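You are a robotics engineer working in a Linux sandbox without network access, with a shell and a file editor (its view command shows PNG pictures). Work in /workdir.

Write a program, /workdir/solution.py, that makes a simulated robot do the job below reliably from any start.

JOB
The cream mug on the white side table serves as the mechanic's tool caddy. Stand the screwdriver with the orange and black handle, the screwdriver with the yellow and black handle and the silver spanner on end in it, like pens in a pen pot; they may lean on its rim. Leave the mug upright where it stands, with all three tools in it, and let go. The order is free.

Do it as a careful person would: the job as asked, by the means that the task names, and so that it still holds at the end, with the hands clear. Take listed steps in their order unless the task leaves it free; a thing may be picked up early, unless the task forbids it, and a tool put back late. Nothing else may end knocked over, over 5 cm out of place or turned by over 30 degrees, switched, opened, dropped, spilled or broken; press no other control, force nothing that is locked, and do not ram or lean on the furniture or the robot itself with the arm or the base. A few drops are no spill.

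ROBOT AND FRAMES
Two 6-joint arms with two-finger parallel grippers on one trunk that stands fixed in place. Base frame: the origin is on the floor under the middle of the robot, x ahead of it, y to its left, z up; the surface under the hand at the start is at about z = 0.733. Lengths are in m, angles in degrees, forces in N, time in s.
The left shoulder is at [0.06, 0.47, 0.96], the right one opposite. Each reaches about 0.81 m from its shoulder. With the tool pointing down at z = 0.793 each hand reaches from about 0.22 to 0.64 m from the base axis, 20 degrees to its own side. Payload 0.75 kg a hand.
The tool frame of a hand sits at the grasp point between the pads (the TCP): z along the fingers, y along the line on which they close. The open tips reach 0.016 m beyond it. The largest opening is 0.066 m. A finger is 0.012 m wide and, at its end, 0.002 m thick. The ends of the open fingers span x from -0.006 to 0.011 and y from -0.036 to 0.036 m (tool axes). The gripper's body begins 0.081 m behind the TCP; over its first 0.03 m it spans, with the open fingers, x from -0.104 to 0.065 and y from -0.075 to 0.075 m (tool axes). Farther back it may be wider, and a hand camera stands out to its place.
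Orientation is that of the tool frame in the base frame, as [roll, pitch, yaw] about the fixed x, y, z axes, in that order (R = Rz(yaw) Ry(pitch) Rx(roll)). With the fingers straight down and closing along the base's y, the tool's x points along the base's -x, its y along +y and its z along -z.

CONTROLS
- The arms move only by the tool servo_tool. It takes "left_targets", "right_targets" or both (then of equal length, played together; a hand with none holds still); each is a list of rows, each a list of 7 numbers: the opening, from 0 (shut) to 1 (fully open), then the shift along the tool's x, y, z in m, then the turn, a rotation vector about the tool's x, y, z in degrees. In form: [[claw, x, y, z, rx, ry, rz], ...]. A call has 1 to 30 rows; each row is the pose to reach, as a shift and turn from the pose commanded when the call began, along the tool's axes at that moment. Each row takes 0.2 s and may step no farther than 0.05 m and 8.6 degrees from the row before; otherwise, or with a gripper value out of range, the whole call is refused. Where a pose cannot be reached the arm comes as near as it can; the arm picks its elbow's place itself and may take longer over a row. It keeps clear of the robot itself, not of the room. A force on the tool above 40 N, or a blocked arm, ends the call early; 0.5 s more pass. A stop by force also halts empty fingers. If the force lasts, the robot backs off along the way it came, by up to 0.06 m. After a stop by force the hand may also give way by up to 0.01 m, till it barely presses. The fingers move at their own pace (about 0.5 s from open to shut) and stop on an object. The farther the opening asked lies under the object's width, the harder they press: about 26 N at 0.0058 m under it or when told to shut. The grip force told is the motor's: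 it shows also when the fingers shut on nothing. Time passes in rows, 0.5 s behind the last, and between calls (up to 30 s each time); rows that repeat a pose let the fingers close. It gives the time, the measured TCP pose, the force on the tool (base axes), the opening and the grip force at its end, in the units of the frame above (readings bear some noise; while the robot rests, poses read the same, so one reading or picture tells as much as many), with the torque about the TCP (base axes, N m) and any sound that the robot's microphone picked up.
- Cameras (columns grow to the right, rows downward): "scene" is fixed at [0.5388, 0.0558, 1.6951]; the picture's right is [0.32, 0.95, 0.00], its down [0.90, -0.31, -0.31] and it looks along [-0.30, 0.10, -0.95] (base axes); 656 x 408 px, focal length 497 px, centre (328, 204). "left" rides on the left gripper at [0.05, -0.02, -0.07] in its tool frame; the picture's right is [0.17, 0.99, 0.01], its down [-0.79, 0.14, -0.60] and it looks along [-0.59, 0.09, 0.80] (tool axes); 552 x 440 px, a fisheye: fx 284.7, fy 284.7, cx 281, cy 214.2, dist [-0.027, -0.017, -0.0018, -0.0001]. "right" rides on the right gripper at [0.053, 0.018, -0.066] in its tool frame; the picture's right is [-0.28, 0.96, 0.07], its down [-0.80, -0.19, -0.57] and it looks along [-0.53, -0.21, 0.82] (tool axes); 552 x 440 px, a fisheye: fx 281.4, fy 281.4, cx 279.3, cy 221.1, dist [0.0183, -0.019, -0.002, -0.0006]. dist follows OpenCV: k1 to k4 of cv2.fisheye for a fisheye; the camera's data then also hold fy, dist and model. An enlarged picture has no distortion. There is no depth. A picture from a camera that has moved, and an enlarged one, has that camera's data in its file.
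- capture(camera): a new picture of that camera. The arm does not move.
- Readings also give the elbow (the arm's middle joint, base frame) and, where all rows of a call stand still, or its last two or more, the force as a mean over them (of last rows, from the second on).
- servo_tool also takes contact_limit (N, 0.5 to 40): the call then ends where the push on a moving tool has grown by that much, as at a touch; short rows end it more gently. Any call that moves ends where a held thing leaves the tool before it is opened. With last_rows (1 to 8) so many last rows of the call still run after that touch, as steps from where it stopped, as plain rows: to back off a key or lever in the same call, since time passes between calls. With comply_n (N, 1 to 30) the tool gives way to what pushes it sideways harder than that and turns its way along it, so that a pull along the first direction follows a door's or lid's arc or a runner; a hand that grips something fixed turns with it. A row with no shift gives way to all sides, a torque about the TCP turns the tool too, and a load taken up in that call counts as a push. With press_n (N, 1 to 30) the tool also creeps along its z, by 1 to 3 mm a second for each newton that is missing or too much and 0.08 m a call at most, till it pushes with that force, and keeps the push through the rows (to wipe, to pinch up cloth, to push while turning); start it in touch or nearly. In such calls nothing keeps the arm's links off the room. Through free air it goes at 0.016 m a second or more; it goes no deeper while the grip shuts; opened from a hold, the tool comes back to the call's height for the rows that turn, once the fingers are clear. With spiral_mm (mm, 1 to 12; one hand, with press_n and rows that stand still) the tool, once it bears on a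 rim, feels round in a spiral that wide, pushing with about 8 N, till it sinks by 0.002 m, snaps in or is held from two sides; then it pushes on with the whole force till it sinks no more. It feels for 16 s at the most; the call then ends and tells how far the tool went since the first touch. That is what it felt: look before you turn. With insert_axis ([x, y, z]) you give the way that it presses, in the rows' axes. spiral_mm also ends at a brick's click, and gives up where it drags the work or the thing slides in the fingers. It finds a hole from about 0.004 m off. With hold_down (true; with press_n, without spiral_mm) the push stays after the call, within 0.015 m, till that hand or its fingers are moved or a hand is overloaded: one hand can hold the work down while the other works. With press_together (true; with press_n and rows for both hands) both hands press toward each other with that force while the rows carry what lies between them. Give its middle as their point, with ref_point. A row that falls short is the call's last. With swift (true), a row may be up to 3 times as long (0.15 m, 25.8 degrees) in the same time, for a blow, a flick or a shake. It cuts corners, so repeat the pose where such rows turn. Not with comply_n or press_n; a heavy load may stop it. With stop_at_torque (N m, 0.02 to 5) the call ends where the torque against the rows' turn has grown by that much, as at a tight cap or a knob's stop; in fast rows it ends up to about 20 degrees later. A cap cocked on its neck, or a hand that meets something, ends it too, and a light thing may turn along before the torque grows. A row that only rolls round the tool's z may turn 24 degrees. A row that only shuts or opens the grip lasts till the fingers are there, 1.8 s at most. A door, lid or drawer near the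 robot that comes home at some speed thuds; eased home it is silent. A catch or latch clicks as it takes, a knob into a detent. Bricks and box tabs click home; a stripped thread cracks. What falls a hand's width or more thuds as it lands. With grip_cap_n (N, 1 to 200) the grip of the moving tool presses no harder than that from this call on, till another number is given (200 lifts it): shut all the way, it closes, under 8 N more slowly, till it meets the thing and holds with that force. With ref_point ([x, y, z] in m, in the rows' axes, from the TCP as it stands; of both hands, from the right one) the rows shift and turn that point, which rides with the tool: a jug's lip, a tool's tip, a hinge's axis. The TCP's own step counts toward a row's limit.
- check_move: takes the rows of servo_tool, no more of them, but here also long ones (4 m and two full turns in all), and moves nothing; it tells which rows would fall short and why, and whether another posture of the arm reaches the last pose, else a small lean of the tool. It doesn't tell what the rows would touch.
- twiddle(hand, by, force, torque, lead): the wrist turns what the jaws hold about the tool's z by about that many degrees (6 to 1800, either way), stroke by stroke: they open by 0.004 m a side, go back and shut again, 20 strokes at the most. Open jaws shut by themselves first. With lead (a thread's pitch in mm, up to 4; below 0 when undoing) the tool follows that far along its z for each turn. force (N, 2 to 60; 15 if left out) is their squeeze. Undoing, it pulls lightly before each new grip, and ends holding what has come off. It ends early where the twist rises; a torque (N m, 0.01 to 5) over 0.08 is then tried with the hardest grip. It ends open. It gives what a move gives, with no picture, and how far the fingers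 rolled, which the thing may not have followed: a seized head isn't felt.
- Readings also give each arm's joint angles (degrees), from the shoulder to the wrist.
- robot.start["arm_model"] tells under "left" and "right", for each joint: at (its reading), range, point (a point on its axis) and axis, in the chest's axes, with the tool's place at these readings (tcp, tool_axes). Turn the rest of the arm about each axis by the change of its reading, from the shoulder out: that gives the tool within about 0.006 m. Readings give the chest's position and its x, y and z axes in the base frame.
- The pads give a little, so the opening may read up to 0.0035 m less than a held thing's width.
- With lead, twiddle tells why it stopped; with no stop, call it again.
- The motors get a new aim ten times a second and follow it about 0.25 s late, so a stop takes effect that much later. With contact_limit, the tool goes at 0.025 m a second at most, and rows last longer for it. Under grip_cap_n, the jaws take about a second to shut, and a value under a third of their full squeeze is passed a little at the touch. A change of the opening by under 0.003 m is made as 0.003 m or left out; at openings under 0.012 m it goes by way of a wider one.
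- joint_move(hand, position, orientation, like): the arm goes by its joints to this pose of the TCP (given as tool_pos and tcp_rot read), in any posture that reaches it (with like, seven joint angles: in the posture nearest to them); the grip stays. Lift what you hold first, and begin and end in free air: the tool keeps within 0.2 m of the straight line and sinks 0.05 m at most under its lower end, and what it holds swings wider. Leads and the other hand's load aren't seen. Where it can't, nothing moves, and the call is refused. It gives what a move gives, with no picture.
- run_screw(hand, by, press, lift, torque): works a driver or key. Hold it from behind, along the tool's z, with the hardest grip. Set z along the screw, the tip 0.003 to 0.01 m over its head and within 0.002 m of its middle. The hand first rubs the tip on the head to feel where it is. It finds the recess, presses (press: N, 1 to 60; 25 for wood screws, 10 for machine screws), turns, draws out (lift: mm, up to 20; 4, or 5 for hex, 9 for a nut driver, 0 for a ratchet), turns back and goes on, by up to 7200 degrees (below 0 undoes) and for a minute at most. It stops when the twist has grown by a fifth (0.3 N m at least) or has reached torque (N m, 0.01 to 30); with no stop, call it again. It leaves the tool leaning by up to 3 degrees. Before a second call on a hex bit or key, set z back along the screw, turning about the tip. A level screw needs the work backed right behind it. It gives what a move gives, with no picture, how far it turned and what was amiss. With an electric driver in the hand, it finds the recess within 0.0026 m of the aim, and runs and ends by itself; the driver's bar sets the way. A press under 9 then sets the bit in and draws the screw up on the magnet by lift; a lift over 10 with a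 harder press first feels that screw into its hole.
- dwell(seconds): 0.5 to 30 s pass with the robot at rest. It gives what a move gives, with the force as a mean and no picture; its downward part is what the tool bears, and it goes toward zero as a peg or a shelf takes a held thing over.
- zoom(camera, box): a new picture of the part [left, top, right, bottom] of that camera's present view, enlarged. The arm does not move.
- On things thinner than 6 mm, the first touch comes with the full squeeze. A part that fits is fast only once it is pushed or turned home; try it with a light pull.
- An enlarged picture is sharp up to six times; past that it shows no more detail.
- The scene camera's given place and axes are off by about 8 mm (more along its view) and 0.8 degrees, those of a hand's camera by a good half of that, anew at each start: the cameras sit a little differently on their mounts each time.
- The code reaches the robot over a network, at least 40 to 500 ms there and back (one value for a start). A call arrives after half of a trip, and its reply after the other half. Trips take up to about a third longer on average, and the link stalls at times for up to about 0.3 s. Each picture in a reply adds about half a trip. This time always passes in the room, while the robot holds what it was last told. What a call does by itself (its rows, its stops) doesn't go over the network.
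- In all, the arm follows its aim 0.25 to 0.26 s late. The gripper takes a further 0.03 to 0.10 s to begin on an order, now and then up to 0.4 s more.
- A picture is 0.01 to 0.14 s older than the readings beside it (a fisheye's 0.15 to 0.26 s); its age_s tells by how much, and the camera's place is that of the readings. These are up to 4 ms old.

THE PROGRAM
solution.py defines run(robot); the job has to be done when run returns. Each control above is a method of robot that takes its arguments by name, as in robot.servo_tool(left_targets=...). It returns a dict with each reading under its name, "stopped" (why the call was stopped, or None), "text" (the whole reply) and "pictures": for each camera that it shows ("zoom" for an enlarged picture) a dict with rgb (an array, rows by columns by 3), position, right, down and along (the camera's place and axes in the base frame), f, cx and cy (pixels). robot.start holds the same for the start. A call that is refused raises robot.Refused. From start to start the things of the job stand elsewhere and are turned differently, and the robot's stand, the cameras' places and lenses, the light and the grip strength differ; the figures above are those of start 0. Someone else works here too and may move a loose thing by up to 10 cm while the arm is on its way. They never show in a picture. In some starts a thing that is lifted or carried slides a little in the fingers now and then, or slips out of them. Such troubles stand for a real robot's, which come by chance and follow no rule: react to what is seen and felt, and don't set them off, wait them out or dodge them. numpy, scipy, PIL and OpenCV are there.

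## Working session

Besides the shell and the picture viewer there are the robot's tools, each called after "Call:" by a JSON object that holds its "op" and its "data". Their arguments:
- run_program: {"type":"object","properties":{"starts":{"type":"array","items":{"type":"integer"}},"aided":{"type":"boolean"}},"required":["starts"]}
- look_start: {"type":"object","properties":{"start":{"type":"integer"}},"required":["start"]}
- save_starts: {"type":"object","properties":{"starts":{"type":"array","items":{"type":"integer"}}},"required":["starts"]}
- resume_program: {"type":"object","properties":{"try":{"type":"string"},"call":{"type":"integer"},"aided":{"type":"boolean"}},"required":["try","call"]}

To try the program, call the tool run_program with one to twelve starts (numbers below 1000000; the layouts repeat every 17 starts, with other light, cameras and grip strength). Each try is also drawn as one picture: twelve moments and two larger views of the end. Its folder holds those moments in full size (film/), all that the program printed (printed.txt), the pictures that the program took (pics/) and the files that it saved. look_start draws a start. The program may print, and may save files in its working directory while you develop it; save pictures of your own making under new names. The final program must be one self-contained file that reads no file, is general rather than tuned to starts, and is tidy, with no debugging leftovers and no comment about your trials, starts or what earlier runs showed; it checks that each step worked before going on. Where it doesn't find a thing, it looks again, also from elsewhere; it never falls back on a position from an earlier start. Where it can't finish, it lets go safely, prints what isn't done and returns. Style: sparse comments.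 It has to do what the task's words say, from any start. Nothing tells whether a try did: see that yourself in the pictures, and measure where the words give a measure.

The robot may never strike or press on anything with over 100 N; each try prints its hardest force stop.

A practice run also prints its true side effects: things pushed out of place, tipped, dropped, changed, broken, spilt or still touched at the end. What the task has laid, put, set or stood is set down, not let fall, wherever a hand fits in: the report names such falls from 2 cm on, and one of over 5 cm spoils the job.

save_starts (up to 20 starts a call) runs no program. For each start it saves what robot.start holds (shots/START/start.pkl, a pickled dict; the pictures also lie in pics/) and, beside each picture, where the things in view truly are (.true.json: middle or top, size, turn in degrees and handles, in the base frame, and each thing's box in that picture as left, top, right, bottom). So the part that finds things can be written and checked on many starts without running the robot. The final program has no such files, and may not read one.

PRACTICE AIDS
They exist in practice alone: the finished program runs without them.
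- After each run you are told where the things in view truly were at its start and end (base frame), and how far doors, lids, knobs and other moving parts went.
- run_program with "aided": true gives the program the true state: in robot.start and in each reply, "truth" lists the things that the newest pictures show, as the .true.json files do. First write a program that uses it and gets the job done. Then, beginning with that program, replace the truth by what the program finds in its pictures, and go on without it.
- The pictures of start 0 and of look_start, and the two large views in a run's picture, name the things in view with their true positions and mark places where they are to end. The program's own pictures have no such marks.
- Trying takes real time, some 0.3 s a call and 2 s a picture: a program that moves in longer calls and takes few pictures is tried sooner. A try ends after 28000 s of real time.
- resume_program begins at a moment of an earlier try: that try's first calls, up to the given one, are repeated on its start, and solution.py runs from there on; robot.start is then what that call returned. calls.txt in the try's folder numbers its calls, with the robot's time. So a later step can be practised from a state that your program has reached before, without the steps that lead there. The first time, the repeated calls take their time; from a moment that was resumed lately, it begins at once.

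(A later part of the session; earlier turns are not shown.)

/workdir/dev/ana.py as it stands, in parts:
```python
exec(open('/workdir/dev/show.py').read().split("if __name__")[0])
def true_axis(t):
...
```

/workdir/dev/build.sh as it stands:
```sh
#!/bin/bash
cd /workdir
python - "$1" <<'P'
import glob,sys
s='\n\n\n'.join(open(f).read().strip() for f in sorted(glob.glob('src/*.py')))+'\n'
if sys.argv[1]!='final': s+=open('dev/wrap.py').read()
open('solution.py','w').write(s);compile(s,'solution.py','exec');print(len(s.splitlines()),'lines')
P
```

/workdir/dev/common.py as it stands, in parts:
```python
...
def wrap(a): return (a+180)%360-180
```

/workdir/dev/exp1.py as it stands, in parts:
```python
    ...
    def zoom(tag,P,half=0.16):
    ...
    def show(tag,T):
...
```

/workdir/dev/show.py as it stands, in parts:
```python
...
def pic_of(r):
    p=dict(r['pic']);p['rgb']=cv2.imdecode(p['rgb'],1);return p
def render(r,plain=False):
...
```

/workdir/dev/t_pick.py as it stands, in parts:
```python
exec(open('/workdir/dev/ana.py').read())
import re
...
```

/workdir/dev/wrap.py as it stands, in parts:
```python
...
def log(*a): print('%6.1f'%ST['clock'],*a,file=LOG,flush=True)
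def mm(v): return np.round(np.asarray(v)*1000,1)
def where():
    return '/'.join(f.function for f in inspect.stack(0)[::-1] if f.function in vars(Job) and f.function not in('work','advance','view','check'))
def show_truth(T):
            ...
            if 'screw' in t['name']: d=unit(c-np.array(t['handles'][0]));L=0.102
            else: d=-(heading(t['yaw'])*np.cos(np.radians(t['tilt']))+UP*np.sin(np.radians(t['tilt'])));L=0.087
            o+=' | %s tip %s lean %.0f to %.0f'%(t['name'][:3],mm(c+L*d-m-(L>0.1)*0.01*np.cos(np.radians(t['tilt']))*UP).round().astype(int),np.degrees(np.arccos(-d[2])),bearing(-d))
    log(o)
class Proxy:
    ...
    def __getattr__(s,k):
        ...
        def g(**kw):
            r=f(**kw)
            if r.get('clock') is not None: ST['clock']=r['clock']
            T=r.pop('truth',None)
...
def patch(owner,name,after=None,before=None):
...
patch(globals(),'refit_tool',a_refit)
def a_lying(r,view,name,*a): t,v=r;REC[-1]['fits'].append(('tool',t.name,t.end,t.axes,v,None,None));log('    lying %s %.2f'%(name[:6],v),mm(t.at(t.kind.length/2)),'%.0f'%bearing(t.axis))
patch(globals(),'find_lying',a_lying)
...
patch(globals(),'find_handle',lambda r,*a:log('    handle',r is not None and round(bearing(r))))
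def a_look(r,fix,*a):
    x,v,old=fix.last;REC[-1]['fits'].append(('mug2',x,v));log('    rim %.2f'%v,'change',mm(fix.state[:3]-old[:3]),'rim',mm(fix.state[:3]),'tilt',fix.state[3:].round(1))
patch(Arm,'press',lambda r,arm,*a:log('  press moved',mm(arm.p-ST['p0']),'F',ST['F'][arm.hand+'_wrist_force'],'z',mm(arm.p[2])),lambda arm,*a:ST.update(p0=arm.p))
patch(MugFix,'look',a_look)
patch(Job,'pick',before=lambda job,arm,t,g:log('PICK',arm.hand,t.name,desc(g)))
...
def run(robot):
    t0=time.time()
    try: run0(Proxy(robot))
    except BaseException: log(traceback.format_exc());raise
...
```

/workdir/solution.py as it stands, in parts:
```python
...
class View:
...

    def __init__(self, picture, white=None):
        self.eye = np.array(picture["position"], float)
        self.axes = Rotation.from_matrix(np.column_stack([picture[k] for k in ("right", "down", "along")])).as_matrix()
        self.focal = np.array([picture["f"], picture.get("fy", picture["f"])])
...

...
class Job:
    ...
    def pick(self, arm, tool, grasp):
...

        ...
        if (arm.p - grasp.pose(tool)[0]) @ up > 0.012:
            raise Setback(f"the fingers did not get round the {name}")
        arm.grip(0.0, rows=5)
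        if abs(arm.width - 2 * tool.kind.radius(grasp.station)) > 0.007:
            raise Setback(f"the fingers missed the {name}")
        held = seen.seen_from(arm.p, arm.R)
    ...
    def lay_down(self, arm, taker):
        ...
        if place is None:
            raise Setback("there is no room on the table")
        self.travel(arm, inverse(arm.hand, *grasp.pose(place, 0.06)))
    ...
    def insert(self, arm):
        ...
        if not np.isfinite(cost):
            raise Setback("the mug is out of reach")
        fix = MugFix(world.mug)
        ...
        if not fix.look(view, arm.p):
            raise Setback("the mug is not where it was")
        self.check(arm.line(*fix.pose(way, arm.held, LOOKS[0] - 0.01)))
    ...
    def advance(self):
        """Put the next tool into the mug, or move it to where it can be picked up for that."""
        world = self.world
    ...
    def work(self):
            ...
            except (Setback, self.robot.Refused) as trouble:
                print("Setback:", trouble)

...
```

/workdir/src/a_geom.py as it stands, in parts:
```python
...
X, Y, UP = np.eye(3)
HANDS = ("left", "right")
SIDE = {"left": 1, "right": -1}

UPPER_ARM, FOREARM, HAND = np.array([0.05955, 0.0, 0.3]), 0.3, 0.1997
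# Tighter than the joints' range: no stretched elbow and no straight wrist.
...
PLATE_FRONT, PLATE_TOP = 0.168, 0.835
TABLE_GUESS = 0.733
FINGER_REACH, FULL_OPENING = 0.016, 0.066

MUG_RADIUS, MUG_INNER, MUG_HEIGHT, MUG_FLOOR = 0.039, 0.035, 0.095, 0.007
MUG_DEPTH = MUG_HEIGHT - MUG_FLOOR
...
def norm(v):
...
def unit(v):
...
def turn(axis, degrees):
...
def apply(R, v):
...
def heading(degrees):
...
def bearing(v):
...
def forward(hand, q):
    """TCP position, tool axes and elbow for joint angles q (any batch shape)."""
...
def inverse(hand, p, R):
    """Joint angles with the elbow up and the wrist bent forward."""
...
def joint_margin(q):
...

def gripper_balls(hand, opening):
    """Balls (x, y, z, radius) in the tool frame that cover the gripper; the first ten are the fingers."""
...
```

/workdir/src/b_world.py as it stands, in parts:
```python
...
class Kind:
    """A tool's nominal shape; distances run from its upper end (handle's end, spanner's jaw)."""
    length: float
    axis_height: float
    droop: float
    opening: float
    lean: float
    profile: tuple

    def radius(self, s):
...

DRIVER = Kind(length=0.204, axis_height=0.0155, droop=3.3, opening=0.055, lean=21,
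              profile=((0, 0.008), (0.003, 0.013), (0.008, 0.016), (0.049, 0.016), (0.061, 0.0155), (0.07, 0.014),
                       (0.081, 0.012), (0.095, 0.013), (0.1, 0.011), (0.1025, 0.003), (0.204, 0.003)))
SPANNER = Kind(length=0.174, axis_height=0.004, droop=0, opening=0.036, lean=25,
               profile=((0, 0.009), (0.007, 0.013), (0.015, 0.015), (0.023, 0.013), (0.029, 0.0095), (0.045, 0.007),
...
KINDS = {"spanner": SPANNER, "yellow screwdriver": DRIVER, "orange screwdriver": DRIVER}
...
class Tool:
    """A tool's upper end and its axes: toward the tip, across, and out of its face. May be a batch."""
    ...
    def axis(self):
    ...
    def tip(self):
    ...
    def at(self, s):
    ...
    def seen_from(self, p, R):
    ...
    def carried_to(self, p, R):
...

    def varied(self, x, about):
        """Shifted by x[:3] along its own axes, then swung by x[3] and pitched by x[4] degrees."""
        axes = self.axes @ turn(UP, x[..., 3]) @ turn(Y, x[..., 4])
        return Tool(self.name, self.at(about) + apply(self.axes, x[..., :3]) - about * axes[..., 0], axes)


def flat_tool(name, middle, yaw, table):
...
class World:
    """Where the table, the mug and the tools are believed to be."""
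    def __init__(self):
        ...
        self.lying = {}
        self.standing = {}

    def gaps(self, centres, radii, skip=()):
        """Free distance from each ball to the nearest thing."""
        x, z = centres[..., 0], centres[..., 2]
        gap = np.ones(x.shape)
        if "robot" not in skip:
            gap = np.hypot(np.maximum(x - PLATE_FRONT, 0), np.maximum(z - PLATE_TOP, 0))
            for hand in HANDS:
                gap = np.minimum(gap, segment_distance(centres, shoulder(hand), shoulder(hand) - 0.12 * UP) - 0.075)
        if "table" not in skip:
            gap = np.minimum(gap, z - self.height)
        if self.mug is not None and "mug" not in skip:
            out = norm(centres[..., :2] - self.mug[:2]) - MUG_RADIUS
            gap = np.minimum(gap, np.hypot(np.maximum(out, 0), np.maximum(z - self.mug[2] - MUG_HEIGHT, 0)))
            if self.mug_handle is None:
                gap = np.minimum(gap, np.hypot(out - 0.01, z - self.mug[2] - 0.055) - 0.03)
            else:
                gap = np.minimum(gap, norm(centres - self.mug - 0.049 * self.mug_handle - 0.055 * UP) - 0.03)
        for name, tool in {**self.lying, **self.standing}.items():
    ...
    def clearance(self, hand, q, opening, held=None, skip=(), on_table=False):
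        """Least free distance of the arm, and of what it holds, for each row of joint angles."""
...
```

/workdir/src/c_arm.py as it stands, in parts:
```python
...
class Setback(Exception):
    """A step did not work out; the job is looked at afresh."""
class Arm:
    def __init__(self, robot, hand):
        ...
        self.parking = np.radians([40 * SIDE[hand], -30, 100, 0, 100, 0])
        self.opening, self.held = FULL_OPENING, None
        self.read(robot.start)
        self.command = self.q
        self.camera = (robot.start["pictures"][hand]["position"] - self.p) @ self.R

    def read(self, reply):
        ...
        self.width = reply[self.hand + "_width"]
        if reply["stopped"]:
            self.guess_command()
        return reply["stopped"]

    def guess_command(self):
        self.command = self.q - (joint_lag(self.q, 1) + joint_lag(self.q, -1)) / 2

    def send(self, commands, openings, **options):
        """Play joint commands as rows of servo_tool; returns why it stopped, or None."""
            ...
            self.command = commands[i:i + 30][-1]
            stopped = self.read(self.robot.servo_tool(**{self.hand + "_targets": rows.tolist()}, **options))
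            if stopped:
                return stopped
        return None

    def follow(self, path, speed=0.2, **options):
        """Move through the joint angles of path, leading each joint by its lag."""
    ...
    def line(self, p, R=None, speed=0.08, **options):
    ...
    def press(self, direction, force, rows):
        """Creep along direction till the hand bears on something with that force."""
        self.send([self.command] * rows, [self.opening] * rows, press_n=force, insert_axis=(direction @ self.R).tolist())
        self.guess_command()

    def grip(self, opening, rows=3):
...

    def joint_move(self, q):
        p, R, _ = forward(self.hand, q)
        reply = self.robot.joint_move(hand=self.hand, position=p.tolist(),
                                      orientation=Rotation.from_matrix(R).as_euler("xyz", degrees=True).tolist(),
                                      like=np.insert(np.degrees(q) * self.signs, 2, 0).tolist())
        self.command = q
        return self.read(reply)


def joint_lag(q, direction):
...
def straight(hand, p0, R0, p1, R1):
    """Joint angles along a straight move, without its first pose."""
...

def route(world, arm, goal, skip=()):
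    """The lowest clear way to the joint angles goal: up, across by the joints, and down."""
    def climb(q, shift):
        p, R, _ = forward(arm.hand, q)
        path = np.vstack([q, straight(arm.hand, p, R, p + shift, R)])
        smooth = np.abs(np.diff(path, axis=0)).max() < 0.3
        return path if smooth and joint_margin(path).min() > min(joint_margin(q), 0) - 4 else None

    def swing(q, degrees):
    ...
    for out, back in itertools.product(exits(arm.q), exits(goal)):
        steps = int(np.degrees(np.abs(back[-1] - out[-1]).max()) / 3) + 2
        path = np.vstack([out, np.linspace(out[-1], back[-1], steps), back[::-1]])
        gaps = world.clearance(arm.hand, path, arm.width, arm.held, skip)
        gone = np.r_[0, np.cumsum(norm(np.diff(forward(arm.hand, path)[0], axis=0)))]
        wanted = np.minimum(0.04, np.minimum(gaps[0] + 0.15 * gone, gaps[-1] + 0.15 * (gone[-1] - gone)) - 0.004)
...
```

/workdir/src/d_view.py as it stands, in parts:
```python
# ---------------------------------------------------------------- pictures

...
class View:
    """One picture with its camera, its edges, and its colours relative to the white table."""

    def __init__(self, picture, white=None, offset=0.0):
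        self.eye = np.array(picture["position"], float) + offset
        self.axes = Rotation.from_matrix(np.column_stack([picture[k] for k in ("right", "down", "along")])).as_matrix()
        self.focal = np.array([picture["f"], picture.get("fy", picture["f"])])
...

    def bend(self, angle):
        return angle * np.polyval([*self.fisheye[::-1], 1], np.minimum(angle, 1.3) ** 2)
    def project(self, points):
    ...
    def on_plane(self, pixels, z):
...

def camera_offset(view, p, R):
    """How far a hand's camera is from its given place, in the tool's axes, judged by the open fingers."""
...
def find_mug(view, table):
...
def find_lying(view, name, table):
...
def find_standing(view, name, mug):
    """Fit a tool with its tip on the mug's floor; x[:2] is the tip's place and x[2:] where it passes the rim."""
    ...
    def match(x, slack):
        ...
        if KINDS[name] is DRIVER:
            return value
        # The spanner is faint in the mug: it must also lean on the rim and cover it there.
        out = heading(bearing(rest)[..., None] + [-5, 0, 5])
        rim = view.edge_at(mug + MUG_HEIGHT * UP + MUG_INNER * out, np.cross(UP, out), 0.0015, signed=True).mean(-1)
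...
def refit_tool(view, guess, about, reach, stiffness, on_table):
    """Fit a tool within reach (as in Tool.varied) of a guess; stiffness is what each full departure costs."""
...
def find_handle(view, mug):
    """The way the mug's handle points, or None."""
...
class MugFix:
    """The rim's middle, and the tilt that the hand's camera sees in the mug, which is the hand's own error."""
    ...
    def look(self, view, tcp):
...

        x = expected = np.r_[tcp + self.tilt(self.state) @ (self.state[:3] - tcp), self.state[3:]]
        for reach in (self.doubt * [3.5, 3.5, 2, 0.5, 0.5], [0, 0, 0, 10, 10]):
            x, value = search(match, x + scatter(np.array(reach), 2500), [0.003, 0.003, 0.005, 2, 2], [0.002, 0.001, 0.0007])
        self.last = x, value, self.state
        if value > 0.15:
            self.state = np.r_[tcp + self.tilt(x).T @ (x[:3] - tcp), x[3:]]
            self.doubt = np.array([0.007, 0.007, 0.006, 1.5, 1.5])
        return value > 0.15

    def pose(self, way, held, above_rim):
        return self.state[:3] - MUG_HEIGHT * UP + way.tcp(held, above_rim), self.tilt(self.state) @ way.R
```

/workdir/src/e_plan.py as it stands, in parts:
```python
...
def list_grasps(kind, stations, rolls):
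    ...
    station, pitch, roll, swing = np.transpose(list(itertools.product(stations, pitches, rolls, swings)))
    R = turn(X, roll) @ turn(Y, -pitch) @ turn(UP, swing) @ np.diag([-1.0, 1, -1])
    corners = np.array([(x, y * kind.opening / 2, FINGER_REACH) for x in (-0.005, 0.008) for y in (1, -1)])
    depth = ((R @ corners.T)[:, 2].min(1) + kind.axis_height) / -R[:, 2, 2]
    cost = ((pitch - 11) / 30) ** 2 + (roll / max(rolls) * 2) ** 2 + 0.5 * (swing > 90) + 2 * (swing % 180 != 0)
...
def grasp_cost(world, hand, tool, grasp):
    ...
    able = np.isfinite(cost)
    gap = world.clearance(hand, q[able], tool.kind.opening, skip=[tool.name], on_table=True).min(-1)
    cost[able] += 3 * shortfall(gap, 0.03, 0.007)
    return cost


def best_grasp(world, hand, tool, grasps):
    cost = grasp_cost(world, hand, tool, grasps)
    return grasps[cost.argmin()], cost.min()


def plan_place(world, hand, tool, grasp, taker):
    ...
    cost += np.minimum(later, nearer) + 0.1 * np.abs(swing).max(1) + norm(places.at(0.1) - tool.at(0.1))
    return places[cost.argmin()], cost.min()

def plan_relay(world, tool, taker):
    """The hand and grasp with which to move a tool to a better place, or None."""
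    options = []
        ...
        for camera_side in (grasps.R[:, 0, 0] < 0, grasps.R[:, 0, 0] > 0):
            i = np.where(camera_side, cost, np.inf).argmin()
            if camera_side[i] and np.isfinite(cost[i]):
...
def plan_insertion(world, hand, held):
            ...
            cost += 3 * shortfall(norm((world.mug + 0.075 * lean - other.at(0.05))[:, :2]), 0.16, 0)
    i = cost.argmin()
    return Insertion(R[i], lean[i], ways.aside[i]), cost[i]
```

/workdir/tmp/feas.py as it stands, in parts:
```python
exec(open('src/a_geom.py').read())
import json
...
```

```bash
cd /workdir && python - <<'E'
def edit(f,*pairs):
    s=open(f).read()
    for a,b in pairs:
        assert s.count(a)==1,(f,a,s.count(a))
        s=s.replace(a,b)
    open(f,'w').write(s)
edit('src/a_geom.py',('''SIDE = {"left": 1, "right": -1}
''','''SIDE = {"left": 1, "right": -1}
FINGERS_DOWN = np.diag([-1.0, 1, -1])
'''),('''FINGER_REACH, FULL_OPENING = 0.016, 0.066
''','''FULL_OPENING = 0.066
'''),('''def gripper_balls(''','''def fingertips(opening):
    return np.array([(x, y * opening / 2, 0.016) for x in (-0.002, 0.008) for y in (1, -1)])


def gripper_balls('''))
edit('src/b_world.py',('''    """A tool's nominal shape; distances run from its upper end (handle's end, spanner's jaw)."""
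    length: float
    axis_height: float
    droop: float
    opening: float
    lean: float
    profile: tuple
''','''    """A tool's nominal shape and handling; distances run from its upper end (handle's end, spanner's jaw)."""
    length: float
    axis_height: float
    droop: float
    profile: tuple
    opening: float
    lean: float
    sure_match: float
    likely_match: float
'''),("opening=0.055, lean=21,","opening=0.055, lean=21, sure_match=0.68, likely_match=0.63,"),("opening=0.036, lean=25,","opening=0.036, lean=25, sure_match=0.45, likely_match=0.22,"),
('''    def varied(self''','''    def shifted(self, shift):
        return Tool(self.name, self.end + shift, self.axes)

    def turned_to(self, axes, about):
        return Tool(self.name, self.at(about) - about * axes[..., 0], axes)

    def varied(self'''),
('''        axes = self.axes @ turn(UP, x[..., 3]) @ turn(Y, x[..., 4])
        return Tool(self.name, self.at(about) + apply(self.axes, x[..., :3]) - about * axes[..., 0], axes)
''','''        axes = self.axes @ turn(UP, x[..., 3]) @ turn(Y, x[..., 4])
        return self.turned_to(axes, about).shifted(apply(self.axes, x[..., :3]))
'''),
('''        self.standing = {}

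''','''        self.standing = {}
        self.scene_error = np.zeros(3)
        self.setbacks = 0
        self.rng = np.random.default_rng(0)

    def correct(self, shift):
        """Move everything by what a hand found the scene camera to be off."""
        self.height += shift[2]
        self.mug = self.mug + shift
        self.scene_error = self.scene_error + shift * [1, 1, 0]
        self.overview.eye = self.overview.eye + shift
        for tools in (self.lying, self.standing):
            tools.update({name: tool.shifted(shift) for name, tool in tools.items()})

    def choose(self, costs):
        """The index of the least cost; after repeated setbacks chance has a say, so that a retry differs."""
        return (costs - 0.25 * np.clip(self.setbacks - 1, 0, 4) * self.rng.gumbel(size=len(costs))).argmin()

'''))
edit('src/c_arm.py',('''        self.opening, self.held = FULL_OPENING, None
        self.read(robot.start)
        self.command = self.q
        self.camera = (robot.start["pictures"][hand]["position"] - self.p) @ self.R
''','''        self.opening = FULL_OPENING
        self.held = self.grasp = self.way_out = self.camera = None
        self.camera_error, self.camera_match = np.zeros(3), 0.55
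        self.read(robot.start)
        self.guess_command()
'''),
('''    def send(self''','''    def place_camera(self, view):
        """Correct a view of this hand's camera for the error of its mount."""
        if self.width > FULL_OPENING - 0.0006:
            error, match = camera_error(view, self.p, self.R)
            if match > self.camera_match:
                self.camera_error, self.camera_match = error, match
        view.move(self.R @ self.camera_error)
        self.camera = (view.eye - self.p) @ self.R

    def send(self'''),
('''        self.send([self.command] * rows, [self.opening] * rows, press_n=force, insert_axis=(direction @ self.R).tolist())
        self.guess_command()
''','''        axis = (direction @ self.R).tolist()
        if not self.send([self.command] * rows, [self.opening] * rows, press_n=force, insert_axis=axis):
            self.command = self.q
'''),
('''
    def joint_move(self, q):
        p, R, _ = forward(self.hand, q)
        reply = self.robot.joint_move(hand=self.hand, position=p.tolist(),
                                      orientation=Rotation.from_matrix(R).as_euler("xyz", degrees=True).tolist(),
                                      like=np.insert(np.degrees(q) * self.signs, 2, 0).tolist())
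        self.command = q
        return self.read(reply)
''',''),
('''def route(world, arm, goal, skip=()):
    """The lowest clear way to the joint angles goal: up, across by the joints, and down."""
    def climb(q, shift):
        p, R, _ = forward(arm.hand, q)
        path = np.vstack([q, straight(arm.hand, p, R, p + shift, R)])
        smooth = np.abs(np.diff(path, axis=0)).max() < 0.3
        return path if smooth and joint_margin(path).min() > min(joint_margin(q), 0) - 4 else None
''','''def route(world, arm, goal):
    """The lowest clear way to the joint angles goal: up, across and down."""
    def usable(path, margin):
        return np.abs(np.diff(path, axis=0)).max() < 0.3 and joint_margin(path).min() > min(margin, 0) - 4

    def climb(q, shift):
        p, R, _ = forward(arm.hand, q)
        path = np.vstack([q, straight(arm.hand, p, R, p + shift, R)])
        return path if usable(path, joint_margin(q)) else None

    def across(a, b):
        by_joints = np.linspace(a, b, int(np.degrees(np.abs(b - a).max()) / 3) + 2)
        p, R, _ = forward(arm.hand, by_joints)
        direct = inverse(arm.hand, np.linspace(p[0], p[-1], len(p)), R)
        carry = arm.held is not None and usable(np.vstack([a, direct, b]), joint_margin(by_joints).min())
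        return direct if carry else by_joints
'''),
('''        steps = int(np.degrees(np.abs(back[-1] - out[-1]).max()) / 3) + 2
        path = np.vstack([out, np.linspace(out[-1], back[-1], steps), back[::-1]])
        gaps = world.clearance(arm.hand, path, arm.width, arm.held, skip)
''','''        path = np.vstack([out, across(out[-1], back[-1]), back[::-1]])
        gaps = world.clearance(arm.hand, path, max(arm.width, arm.opening), arm.held)
'''))
edit('src/d_view.py',('''    def __init__(self, picture, white=None, offset=0.0):
        self.eye = np.array(picture["position"], float) + offset
''','''    def __init__(self, picture, white=None):
        self.eye, self.moved = np.array(picture["position"], float), np.zeros(3)
'''),('''    def bend(self''','''    def move(self, shift):
        self.eye, self.moved = self.eye + shift, self.moved + shift

    def bend(self'''),("def camera_offset(","def camera_error("),
('''        return value > 0.15

''','''        return value

'''),("        self.last = x, value, self.state\n",""),("x = expected = np.r_","x = np.r_"))
edit('src/b_world.py',("self.overview.eye = self.overview.eye + shift","self.overview.move(shift)"))
edit('src/e_plan.py',('''np.diag([-1.0, 1, -1])
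    corners = np.array([(x, y * kind.opening / 2, FINGER_REACH) for x in (-0.005, 0.008) for y in (1, -1)])
    depth = ((R @ corners.T)[:, 2]''','''FINGERS_DOWN
    depth = ((R @ fingertips(kind.opening).T)[:, 2]'''),
('''    gap = world.clearance(hand, q[able], tool.kind.opening, skip=[tool.name], on_table=True).min(-1)
    cost[able] += 3 * shortfall(gap, 0.03, 0.007)
    return cost
''','''    to_fixed, to_all = (world.clearance(hand, q[able], tool.kind.opening, skip=skip, on_table=True).min(-1)
                        for skip in (list(world.lying), [tool.name]))
    cost[able] += np.where(to_fixed > 0.005, 3 * (np.maximum(0.03 - to_all, 0) / 0.023) ** 2, np.inf)
    return cost
'''),
('''    return grasps[cost.argmin()], cost.min()
''','''    return grasps[world.choose(cost)], cost.min()
'''),("return places[cost.argmin()], cost.min()","return places[world.choose(cost)], cost.min()"),
('''    """The hand and grasp with which to move a tool to a better place, or None."""''','''    """The cost, hand and grasp for moving a tool to a better place."""'''),
("i = np.where(camera_side, cost, np.inf).argmin()","i = world.choose(np.where(camera_side, cost, np.inf))"),
('''    i = cost.argmin()
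    return Insertion(R[i], lean[i], ways.aside[i]), cost[i]
''','''    i = world.choose(cost)
    return Insertion(R[i], lean[i], ways.aside[i]), cost.min()


def plan_step(world, tool, relays):
    """The hand and grasp for a lying tool, and the hand that it is first to be laid ready for, if any."""
    usual = tool.seen_from(*DIRECT[tool.kind][0].pose(tool))
    into_mug = {hand: plan_insertion(world, hand, usual)[1] for hand in HANDS}
    grasps = {hand: best_grasp(world, hand, tool, DIRECT[tool.kind]) for hand in HANDS}
    taker = min(HANDS, key=lambda hand: into_mug[hand] + min(grasps[hand][1], 1.5 + 2 * relays))
    if not np.isfinite(into_mug[taker]):
        return None
    grasp, cost = grasps[taker]
    if cost > 2 + 2 * relays:
        relay_cost, hand, relay_grasp = plan_relay(world, tool, taker)
        if relay_cost < cost:
            return hand, relay_grasp, taker
    return (taker, grasp, None) if np.isfinite(cost) else None


def plan_hover(world, hand, tool, grasp):
    """Joint angles above a grasp from which the hand's camera sees the whole tool, if there is room for that."""
    p, R = grasp.pose(tool, 0.08)
    shift = (tool.seen_from(p, R).at(tool.kind.length / 2)[0] + 0.04) * R[:, 0] * [1, 1, 0]
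    part, rise = np.transpose(list(itertools.product((1, 0.5, 0), np.arange(0, 0.13, 0.02))))
    q = inverse(hand, p + part[:, None] * shift + rise[:, None] * UP, R)
    room = np.minimum(world.clearance(hand, q, FULL_OPENING, skip=[tool.name]), 0.04)
    able = (joint_margin(q) > -3) & (np.abs(q - inverse(hand, p, R)).max(1) < 1)
    return q[np.where(able, room + 0.01 * part - 0.05 * rise, -1).argmax()]


def plan_sighting(world, arm, p, R, further):
    """Joint angles near a pose above the mug at which the camera sees the mug between the fingers."""
    slit = R @ np.cross(UP, arm.camera + 0.01 * X)
    sideways = unit(R[:, 1] * [1, 1, 0])
    shift = slit @ (world.mug + MUG_HEIGHT * UP - p - R @ arm.camera) / (slit @ sideways) + further
    q = inverse(arm.hand, p + np.linspace(shift, 0, 8)[:, None] * sideways, R)
    return q[np.minimum(joint_margin(q), 3).argmax()]
'''))
E
cat > src/f_job.py <<'E'
# ---------------------------------------------------------------- the job

OUTLOOKS = ((0.33, 0.4, 0), (0.35, 0.12, -25), (0.47, 0.25, -150))


def check(stopped):
    if stopped:
        raise Setback(stopped)


class Job:
    def __init__(self, robot):
        self.robot, self.world = robot, World()
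        self.arms = {hand: Arm(robot, hand) for hand in HANDS}
        self.whites = {}
        self.seen_in_mug = set()
        self.attempts = dict.fromkeys(KINDS, 0)
        self.relays = dict.fromkeys(KINDS, 0)

    def view(self, camera, over_table=False):
        picture = self.robot.capture(camera=camera)["pictures"][camera]
        view = View(picture, None if over_table else self.whites[camera])
        self.whites[camera] = view.white
        if camera in self.arms:
            self.arms[camera].place_camera(view)
        else:
            view.move(self.world.scene_error)
        return view

    def close_up(self, camera, view, middle, radius):
        half = np.minimum(radius * view.focal[0] / norm(middle - view.eye), view.size / 2)
        centre = np.clip(view.project(middle), half, view.size - half)
        box = [int(v) for v in (*(centre - half), *(centre + half))]
        near = View(self.robot.zoom(camera=camera, box=box)["pictures"]["zoom"], view.white)
        near.move(view.moved)
        return near

    def park(self, but=None):
        for arm in self.arms.values():
            if arm is not but and np.abs(arm.q - arm.parking).max() > 0.15:
                check(arm.follow(route(self.world, arm, arm.parking)))

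    def travel(self, arm, q):
        self.park(but=arm)
        if arm.held is None:
            arm.opening = FULL_OPENING
        check(arm.follow(route(self.world, arm, q)))

    def outlooks(self):
        """Views of the table: the scene camera's, then the hands' from several places."""
        self.world.overview = self.view("scene", over_table=True)
        yield "scene", self.world.overview
        for hand, (x, y, yaw) in itertools.product(HANDS, OUTLOOKS):
            p = np.array([x, SIDE[hand] * y, self.world.height + 0.28])
            self.travel(self.arms[hand], inverse(hand, p, turn(UP, SIDE[hand] * yaw) @ FINGERS_DOWN))
            yield hand, self.view(hand, over_table=True)

    def survey(self):
        """Find the mug and each tool, on the table or in the mug."""
        world = self.world
        self.park()
        missing, world.lying, self.seen_in_mug = ["mug", *KINDS], {}, set()
        for camera, view in self.outlooks():
            mug, match = find_mug(view, world.height)
            near = self.close_up(camera, view, mug + 0.11 * UP, 0.125) if match > 0.3 else None
            if near and "mug" in missing:
                rim = view.on_plane(view.project(mug + MUG_HEIGHT * UP), world.height + MUG_HEIGHT)
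                world.mug, world.mug_handle = rim - MUG_HEIGHT * UP, find_handle(near, mug)
                missing.remove("mug")
            missing = [name for name in missing if name == "mug" or not self.locate(name, view, near, mug)]
            if not missing:
                return
        print("Not found:", ", ".join(missing))
        if "mug" in missing:
            raise Setback("the mug is not seen standing upright")

    def locate(self, name, view, near, mug):
        world, kind = self.world, KINDS[name]
        lying, on_table = find_lying(view, name, world.height)
        standing, in_mug = find_standing(near, name, mug) if near else (None, 0)
        if on_table > max(kind.sure_match, in_mug):
            world.lying[name] = flat_tool(name, lying.at(kind.length / 2), bearing(lying.axis), world.height)
            world.standing.pop(name, None)
            return True
        if in_mug > kind.sure_match:
            world.standing[name] = standing.shifted(world.mug - mug)
        if in_mug > kind.likely_match and name in world.standing:
            self.seen_in_mug.add(name)
        return name in self.seen_in_mug

    def close_in(self, arm, tool, grasp):
        """Bring the open fingers just over a lying tool in two looks; returns it as seen, and levelled."""
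        self.travel(arm, plan_hover(self.world, arm.hand, tool, grasp))
        thickness = 2 * tool.kind.axis_height
        for first, reach, above in ((True, [0.045, 0.045, 0.025, 10, 7], 0.022 + 0.7 * thickness),
                                    (False, [0.014, 0.014, 0.012, 5, 7], 0.011 + 0.6 * thickness)):
            view = self.view(arm.hand, over_table=first)
            seen, match = refit_tool(view, tool, grasp.station, reach, [0.02, 0.02, 0.1, 0.02, 0.05], True)
            if match < 0.8 * tool.kind.sure_match:
                raise Setback(f"the {tool.name} is not where it was")
            tool = seen.turned_to(turn(UP, bearing(seen.axis)) @ turn(Y, tool.kind.droop), grasp.station)
            arm.opening = FULL_OPENING if first else tool.kind.opening
            arm.way_out = grasp.pose(tool, 0.07)
            level = (arm.p - grasp.pose(tool)[0])[2] - 0.015
            if level > 0.06:
                check(arm.line(*grasp.pose(tool, level)))
            check(arm.line(*grasp.pose(tool, above)))
        return seen, tool

    def pick(self, arm, expected, grasp):
        world, name = self.world, expected.name
        seen, tool = self.close_in(arm, expected, grasp)
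        up = tool.axes @ grasp.back
        arm.line(*grasp.pose(tool, 0.011), speed=0.04)
        arm.press(-up, 3, 12)
        if (arm.p - grasp.pose(tool)[0]) @ up > 0.015:
            raise Setback(f"the fingers did not get round the {name}")
        table = arm.p[2] + (fingertips(arm.width) @ arm.R[2]).min()
        arm.grip(0.0, rows=5)
        if abs(arm.width - 2 * tool.kind.radius(grasp.station)) > 0.006:
            raise Setback(f"the fingers missed the {name}")

        # The pads have centred the tool and squared it up.
        held = seen.seen_from(arm.p, arm.R)
        held = held.turned_to(frame(unit(held.axis * [1, 0, 1]), np.sign(held.axes[1, 1]) * Y), grasp.station)
        arm.held, arm.grasp = held.shifted(-held.end[1] * Y), grasp
        del world.lying[name]
        drift = np.clip(0.5 * (tool.at(grasp.station) - expected.at(grasp.station)), -0.015, 0.015)
        world.correct(np.r_[drift[:2], np.clip(table - world.height, -0.012, 0.012)])

        overhang = PLATE_FRONT + 0.025 - min(tool.end[0], tool.tip[0])
        if overhang > 0:
            check(arm.line(arm.p + 0.012 * UP))
            check(arm.line(arm.p + overhang * X))
        check(arm.line(arm.p + 0.04 * UP))
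        arm.way_out = None
        if not self.look_at_held(arm, self.view(arm.hand)):
            raise Setback(f"the {name} lies askew in the fingers")

    def look_at_held(self, arm, view):
        held = arm.held.carried_to(arm.p, arm.R)
        reach, stiffness = [0.015, 0.004, 0.008, 3, 12], [0.03, 0.06, 0.06, 0.06, 0.1]
        seen, match = refit_tool(view, held, arm.grasp.station, reach, stiffness, False)
        if match > held.kind.sure_match:
            arm.held = seen.seen_from(arm.p, arm.R)
        return match > 0.6 * held.kind.sure_match

    def lay_down(self, arm, taker):
        world, grasp = self.world, arm.grasp
        place, _ = plan_place(world, arm.hand, arm.held.carried_to(arm.p, arm.R), grasp, taker)
        if place is None:
            raise Setback("there is no room on the table")
        self.travel(arm, inverse(arm.hand, *grasp.pose(place, 0.06)))
        arm.way_out = grasp.pose(place, 0.06)
        check(arm.line(*grasp.pose(place, 0.015)))
        arm.press(-UP, 3, 12)
        arm.grip(place.kind.opening)
        arm.held, world.lying[place.name] = None, place
        self.withdraw(arm)

    def sight_mug(self, arm, way):
        fix = MugFix(self.world.mug)
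        for further in (0, 0.025, -0.025):
            self.travel(arm, plan_sighting(self.world, arm, *fix.pose(way, arm.held, LOOKS[0]), further))
            view = self.view(arm.hand)
            self.look_at_held(arm, view)
            if fix.look(view, arm.p) > 0.15:
                return fix
        raise Setback("the mug is not where it was")

    def insert(self, arm):
        world, name = self.world, arm.held.name
        way, cost = plan_insertion(world, arm.hand, arm.held)
        if not np.isfinite(cost):
            raise Setback("the mug is out of reach")
        fix = self.sight_mug(arm, way)
        arm.way_out = fix.pose(way, arm.held, LOOKS[0] - 0.01)
        check(arm.line(*arm.way_out))
        for above in LOOKS[1:]:
            check(arm.line(*fix.pose(way, arm.held, above), speed=0.05))
            view = self.view(arm.hand)
            self.look_at_held(arm, view)
            if fix.look(view, arm.p) < 0.04:
                raise Setback(f"the mug is not under the {name}")
            check(arm.line(*fix.pose(way, arm.held, above - 0.006), speed=0.04))
        check(arm.line(*fix.pose(way, arm.held, 0.012 - MUG_DEPTH), speed=0.03))
        arm.press(-UP, 2, 8)
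        if (arm.p - fix.pose(way, arm.held, -MUG_DEPTH)[0])[2] > 0.025:
            raise Setback(f"the {name} did not reach the mug's floor")
        arm.grip(min(arm.width + 0.03, FULL_OPENING), rows=8)
        arm.held, world.standing[name] = None, way.outcome(name, world.mug)
        arm.way_out = arm.p - 0.06 * arm.R[:, 2], arm.R
        self.withdraw(arm)

    def withdraw(self, arm):
        way_out, arm.way_out = arm.way_out, None
        if way_out:
            if arm.held is None and arm.opening == 0:
                arm.grip(min(arm.width + 0.03, FULL_OPENING))
            check(arm.line(*way_out, speed=0.05))

    def free_hands(self):
        for arm in self.arms.values():
            if arm.width < 0.003:
                arm.held = None
            self.withdraw(arm)
            if arm.held is not None:
                self.lay_down(arm, arm.hand)

    def advance(self):
        """Put the next tool into the mug, or move it to where it can be picked up for that."""
        world = self.world
        for name in sorted(world.lying, key=lambda name: (self.attempts[name] // 5, list(KINDS).index(name))):
            step = plan_step(world, world.lying[name], self.relays[name])
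            if step is None:
                continue
            hand, grasp, taker = step
            self.attempts[name] += 1
            self.pick(self.arms[hand], world.lying[name], grasp)
            if taker:
                self.lay_down(self.arms[hand], taker)
                self.relays[name] += 1
            else:
                self.relays[name] = 0
                self.insert(self.arms[hand])
                world.setbacks = 0
            return
        raise Setback("no further tool is in sight and within reach")

    def attempt(self, step):
        try:
            step()
        except (Setback, self.robot.Refused) as trouble:
            print("Setback:", trouble)
            self.world.setbacks += 1
            return False
        return True

    def work(self):
        while self.world.setbacks < 10:
            if self.attempt(self.free_hands) and self.attempt(self.survey):
                if len(self.seen_in_mug) == len(KINDS) or sum(self.attempts.values()) > 24:
                    break
                self.attempt(self.advance)
        for step in (self.free_hands, self.park):
            any(self.attempt(step) for _ in range(3))
        left = [name for name in KINDS if name not in self.seen_in_mug]
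        print("Not done: not seen in the mug: " + ", ".join(left) if left else "All three tools stand in the mug.")


def run(robot):
    Job(robot).work()
E
python - <<'E'
s=open('/workdir/dev/wrap.py').read()
s=s.replace("not in('work','advance','view','check')","not in('work','advance','view','attempt','outlooks','close_in','sight_mug')")
s=s.replace("heading(t['yaw'])*np.cos(np.radians(t['tilt']))","heading(t['yaw'])*abs(np.cos(np.radians(t['tilt'])))")
a=s.index("def a_look");b=s.index("patch(Arm,'press'")
s=s[:a]+'''def a_look(v,fix,view,tcp):
    x=np.r_[tcp+fix.tilt(fix.state)@(fix.state[:3]-tcp),fix.state[3:]];REC[-1]['fits'].append(('mug2',x,v,ST['old'],fix.state));log('    rim %.2f'%v,'change',mm(fix.state[:3]-ST['old'][:3]),'rim',mm(fix.state[:3]),'tilt',fix.state[3:].round(1))
patch(Job,'view',lambda v,*a,**k:REC[-1].update(moved=v.moved,white=v.white))
patch(Job,'close_up',lambda v,*a,**k:REC[-1].update(moved=v.moved,white=v.white))
def a_stand(r,view,name,*a): t,v=r;REC[-1]['fits'].append(('tool',t.name,t.end,t.axes,v,None,None)) if v>t.kind.sure_match else 0;log('    standing %s %.2f'%(name[:6],v),'lean %.0f to %.0f'%(np.degrees(np.arccos(-t.axis[2])),bearing(-t.axis)))
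patch(globals(),'find_standing',a_stand)
def peek(arm,*a,**k):
    if where().startswith('insert') and ST.get('aided'): ST['job'].view(arm.hand)
patch(Arm,'grip',before=peek)
patch(World,'correct',lambda r,w,s:log('  correct',mm(s)))
'''+s[b:]
s=s.replace("patch(MugFix,'look',a_look)","patch(MugFix,'look',a_look,lambda fix,*a:ST.update(old=fix.state))")
s=s.replace("def a_lying(r,view,name,*a): t,v=r;REC[-1]['fits'].append(('tool',t.name,t.end,t.axes,v,None,None));","def a_lying(r,view,name,*a): t,v=r;REC[-1-(REC[-1]['kind']=='zoom')]['fits'].append(('tool',t.name,t.end,t.axes,v,None,None));")
s=s.replace("    t0=time.time()\n","    t0=time.time();ST['aided']=robot.start.pop('truth',None) is not None\n")
s=s.replace("            r=f(**kw)\n","            try: r=f(**kw)\n            except s.Refused as e: log('REFUSED',k,e);raise\n")
open('/workdir/dev/wrap.py','w').write(s)
s=open('/workdir/dev/show.py').read()
s=s.replace("p['rgb']=cv2.imdecode(p['rgb'],1);","p['rgb']=cv2.imdecode(p['rgb'],1);p['position']=np.array(p['position'])+r.get('moved',0);")
open('/workdir/dev/show.py','w').write(s)
s=open('/workdir/dev/ana.py').read()
s=s.replace("heading(t['yaw'])*np.cos(np.radians(t['tilt']))","heading(t['yaw'])*abs(np.cos(np.radians(t['tilt'])))")
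open('/workdir/dev/ana.py','w').write(s)
E
cat > dev/ed.py <<'E'
def edit(f,*pairs):
    s=open('/workdir/'+f).read()
    for a,b in pairs:
        assert s.count(a)==1,(f,a,s.count(a))
        s=s.replace(a,b)
    open('/workdir/'+f,'w').write(s)
E
dev/build.sh dev; python -m pyflakes solution.py 2>&1 | head; grep -h -A3 "STOP.*held" runs/007_start{0,5,13,14}/log.txt | grep -o "w [0-9.]*$\|grip.*" | head -20
```

```text
1333 lines
python3.13: No module named pyflakes
w 0.0
w 0.0
grip (0.055,) 0.0549 z 787.9
w 0.0549
w 0.0
grip (0.055,) 0.0548 z 792.8
w 0.0
w 0.0
w 0.0
```

```bash
cd /workdir && python - <<'E'
exec(open('dev/ed.py').read())
edit('src/c_arm.py',('''        if reply["stopped"]:
            self.guess_command()
''','''        if reply["stopped"]:
            self.guess_command()
        if self.width < 0.003 or "left the tool" in (reply["stopped"] or ""):
            self.held = None
'''),('''            stopped = self.read(self.robot.servo_tool(**{self.hand + "_targets": rows.tolist()}, **options))
            if stopped:
                return stopped
''','''            held = self.held
            stopped = self.read(self.robot.servo_tool(**{self.hand + "_targets": rows.tolist()}, **options))
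            if stopped or held is not self.held:
                return stopped or f"the {held.name} slipped out"
'''))
edit('src/f_job.py',('''            if arm.width < 0.003:
                arm.held = None
''',''),('''        arm.press(-UP, 2, 8)
''','''        check(arm.press(-UP, 2, 8))
'''))
edit('src/c_arm.py',('''        if not self.send([self.command] * rows, [self.opening] * rows, press_n=force, insert_axis=axis):
            self.command = self.q
''','''        stopped = self.send([self.command] * rows, [self.opening] * rows, press_n=force, insert_axis=axis)
        if not stopped:
            self.command = self.q
        return stopped
'''))
E
dev/build.sh dev; cat > tmp/q.py <<'E'
exec(open('/workdir/dev/common.py').read())
for h in HANDS:
    for x,y,yaw in OUTLOOKS:
        R=turn(UP,SIDE[h]*yaw)@FINGERS_DOWN;q=inverse(h,np.array([x,SIDE[h]*y,1.013]),R);print(np.degrees(q).round(),joint_margin(q).round(),R@[-0.57,0.15*SIDE[h],0.8])
E
python tmp/q.py
```

```text
1336 lines
[-15. -14. 114.   0.  80. -15.] 41.0 [ 0.57  0.15 -0.8 ]
[-50.  19.  73.   0.  88. -25.] 33.0 [ 0.58   -0.1049 -0.8   ]
[-28.  21.  69.   0.  89. 122.] 32.0 [-0.4186 -0.4149 -0.8   ]
[ 15. -14. 114.   0.  80.  15.] 41.0 [ 0.57 -0.15 -0.8 ]
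[50. 19. 73.  0. 88. 25.] 33.0 [ 0.58    0.1049 -0.8   ]
[  28.   21.   69.    0.   89. -122.] 32.0 [-0.4186  0.4149 -0.8   ]
```

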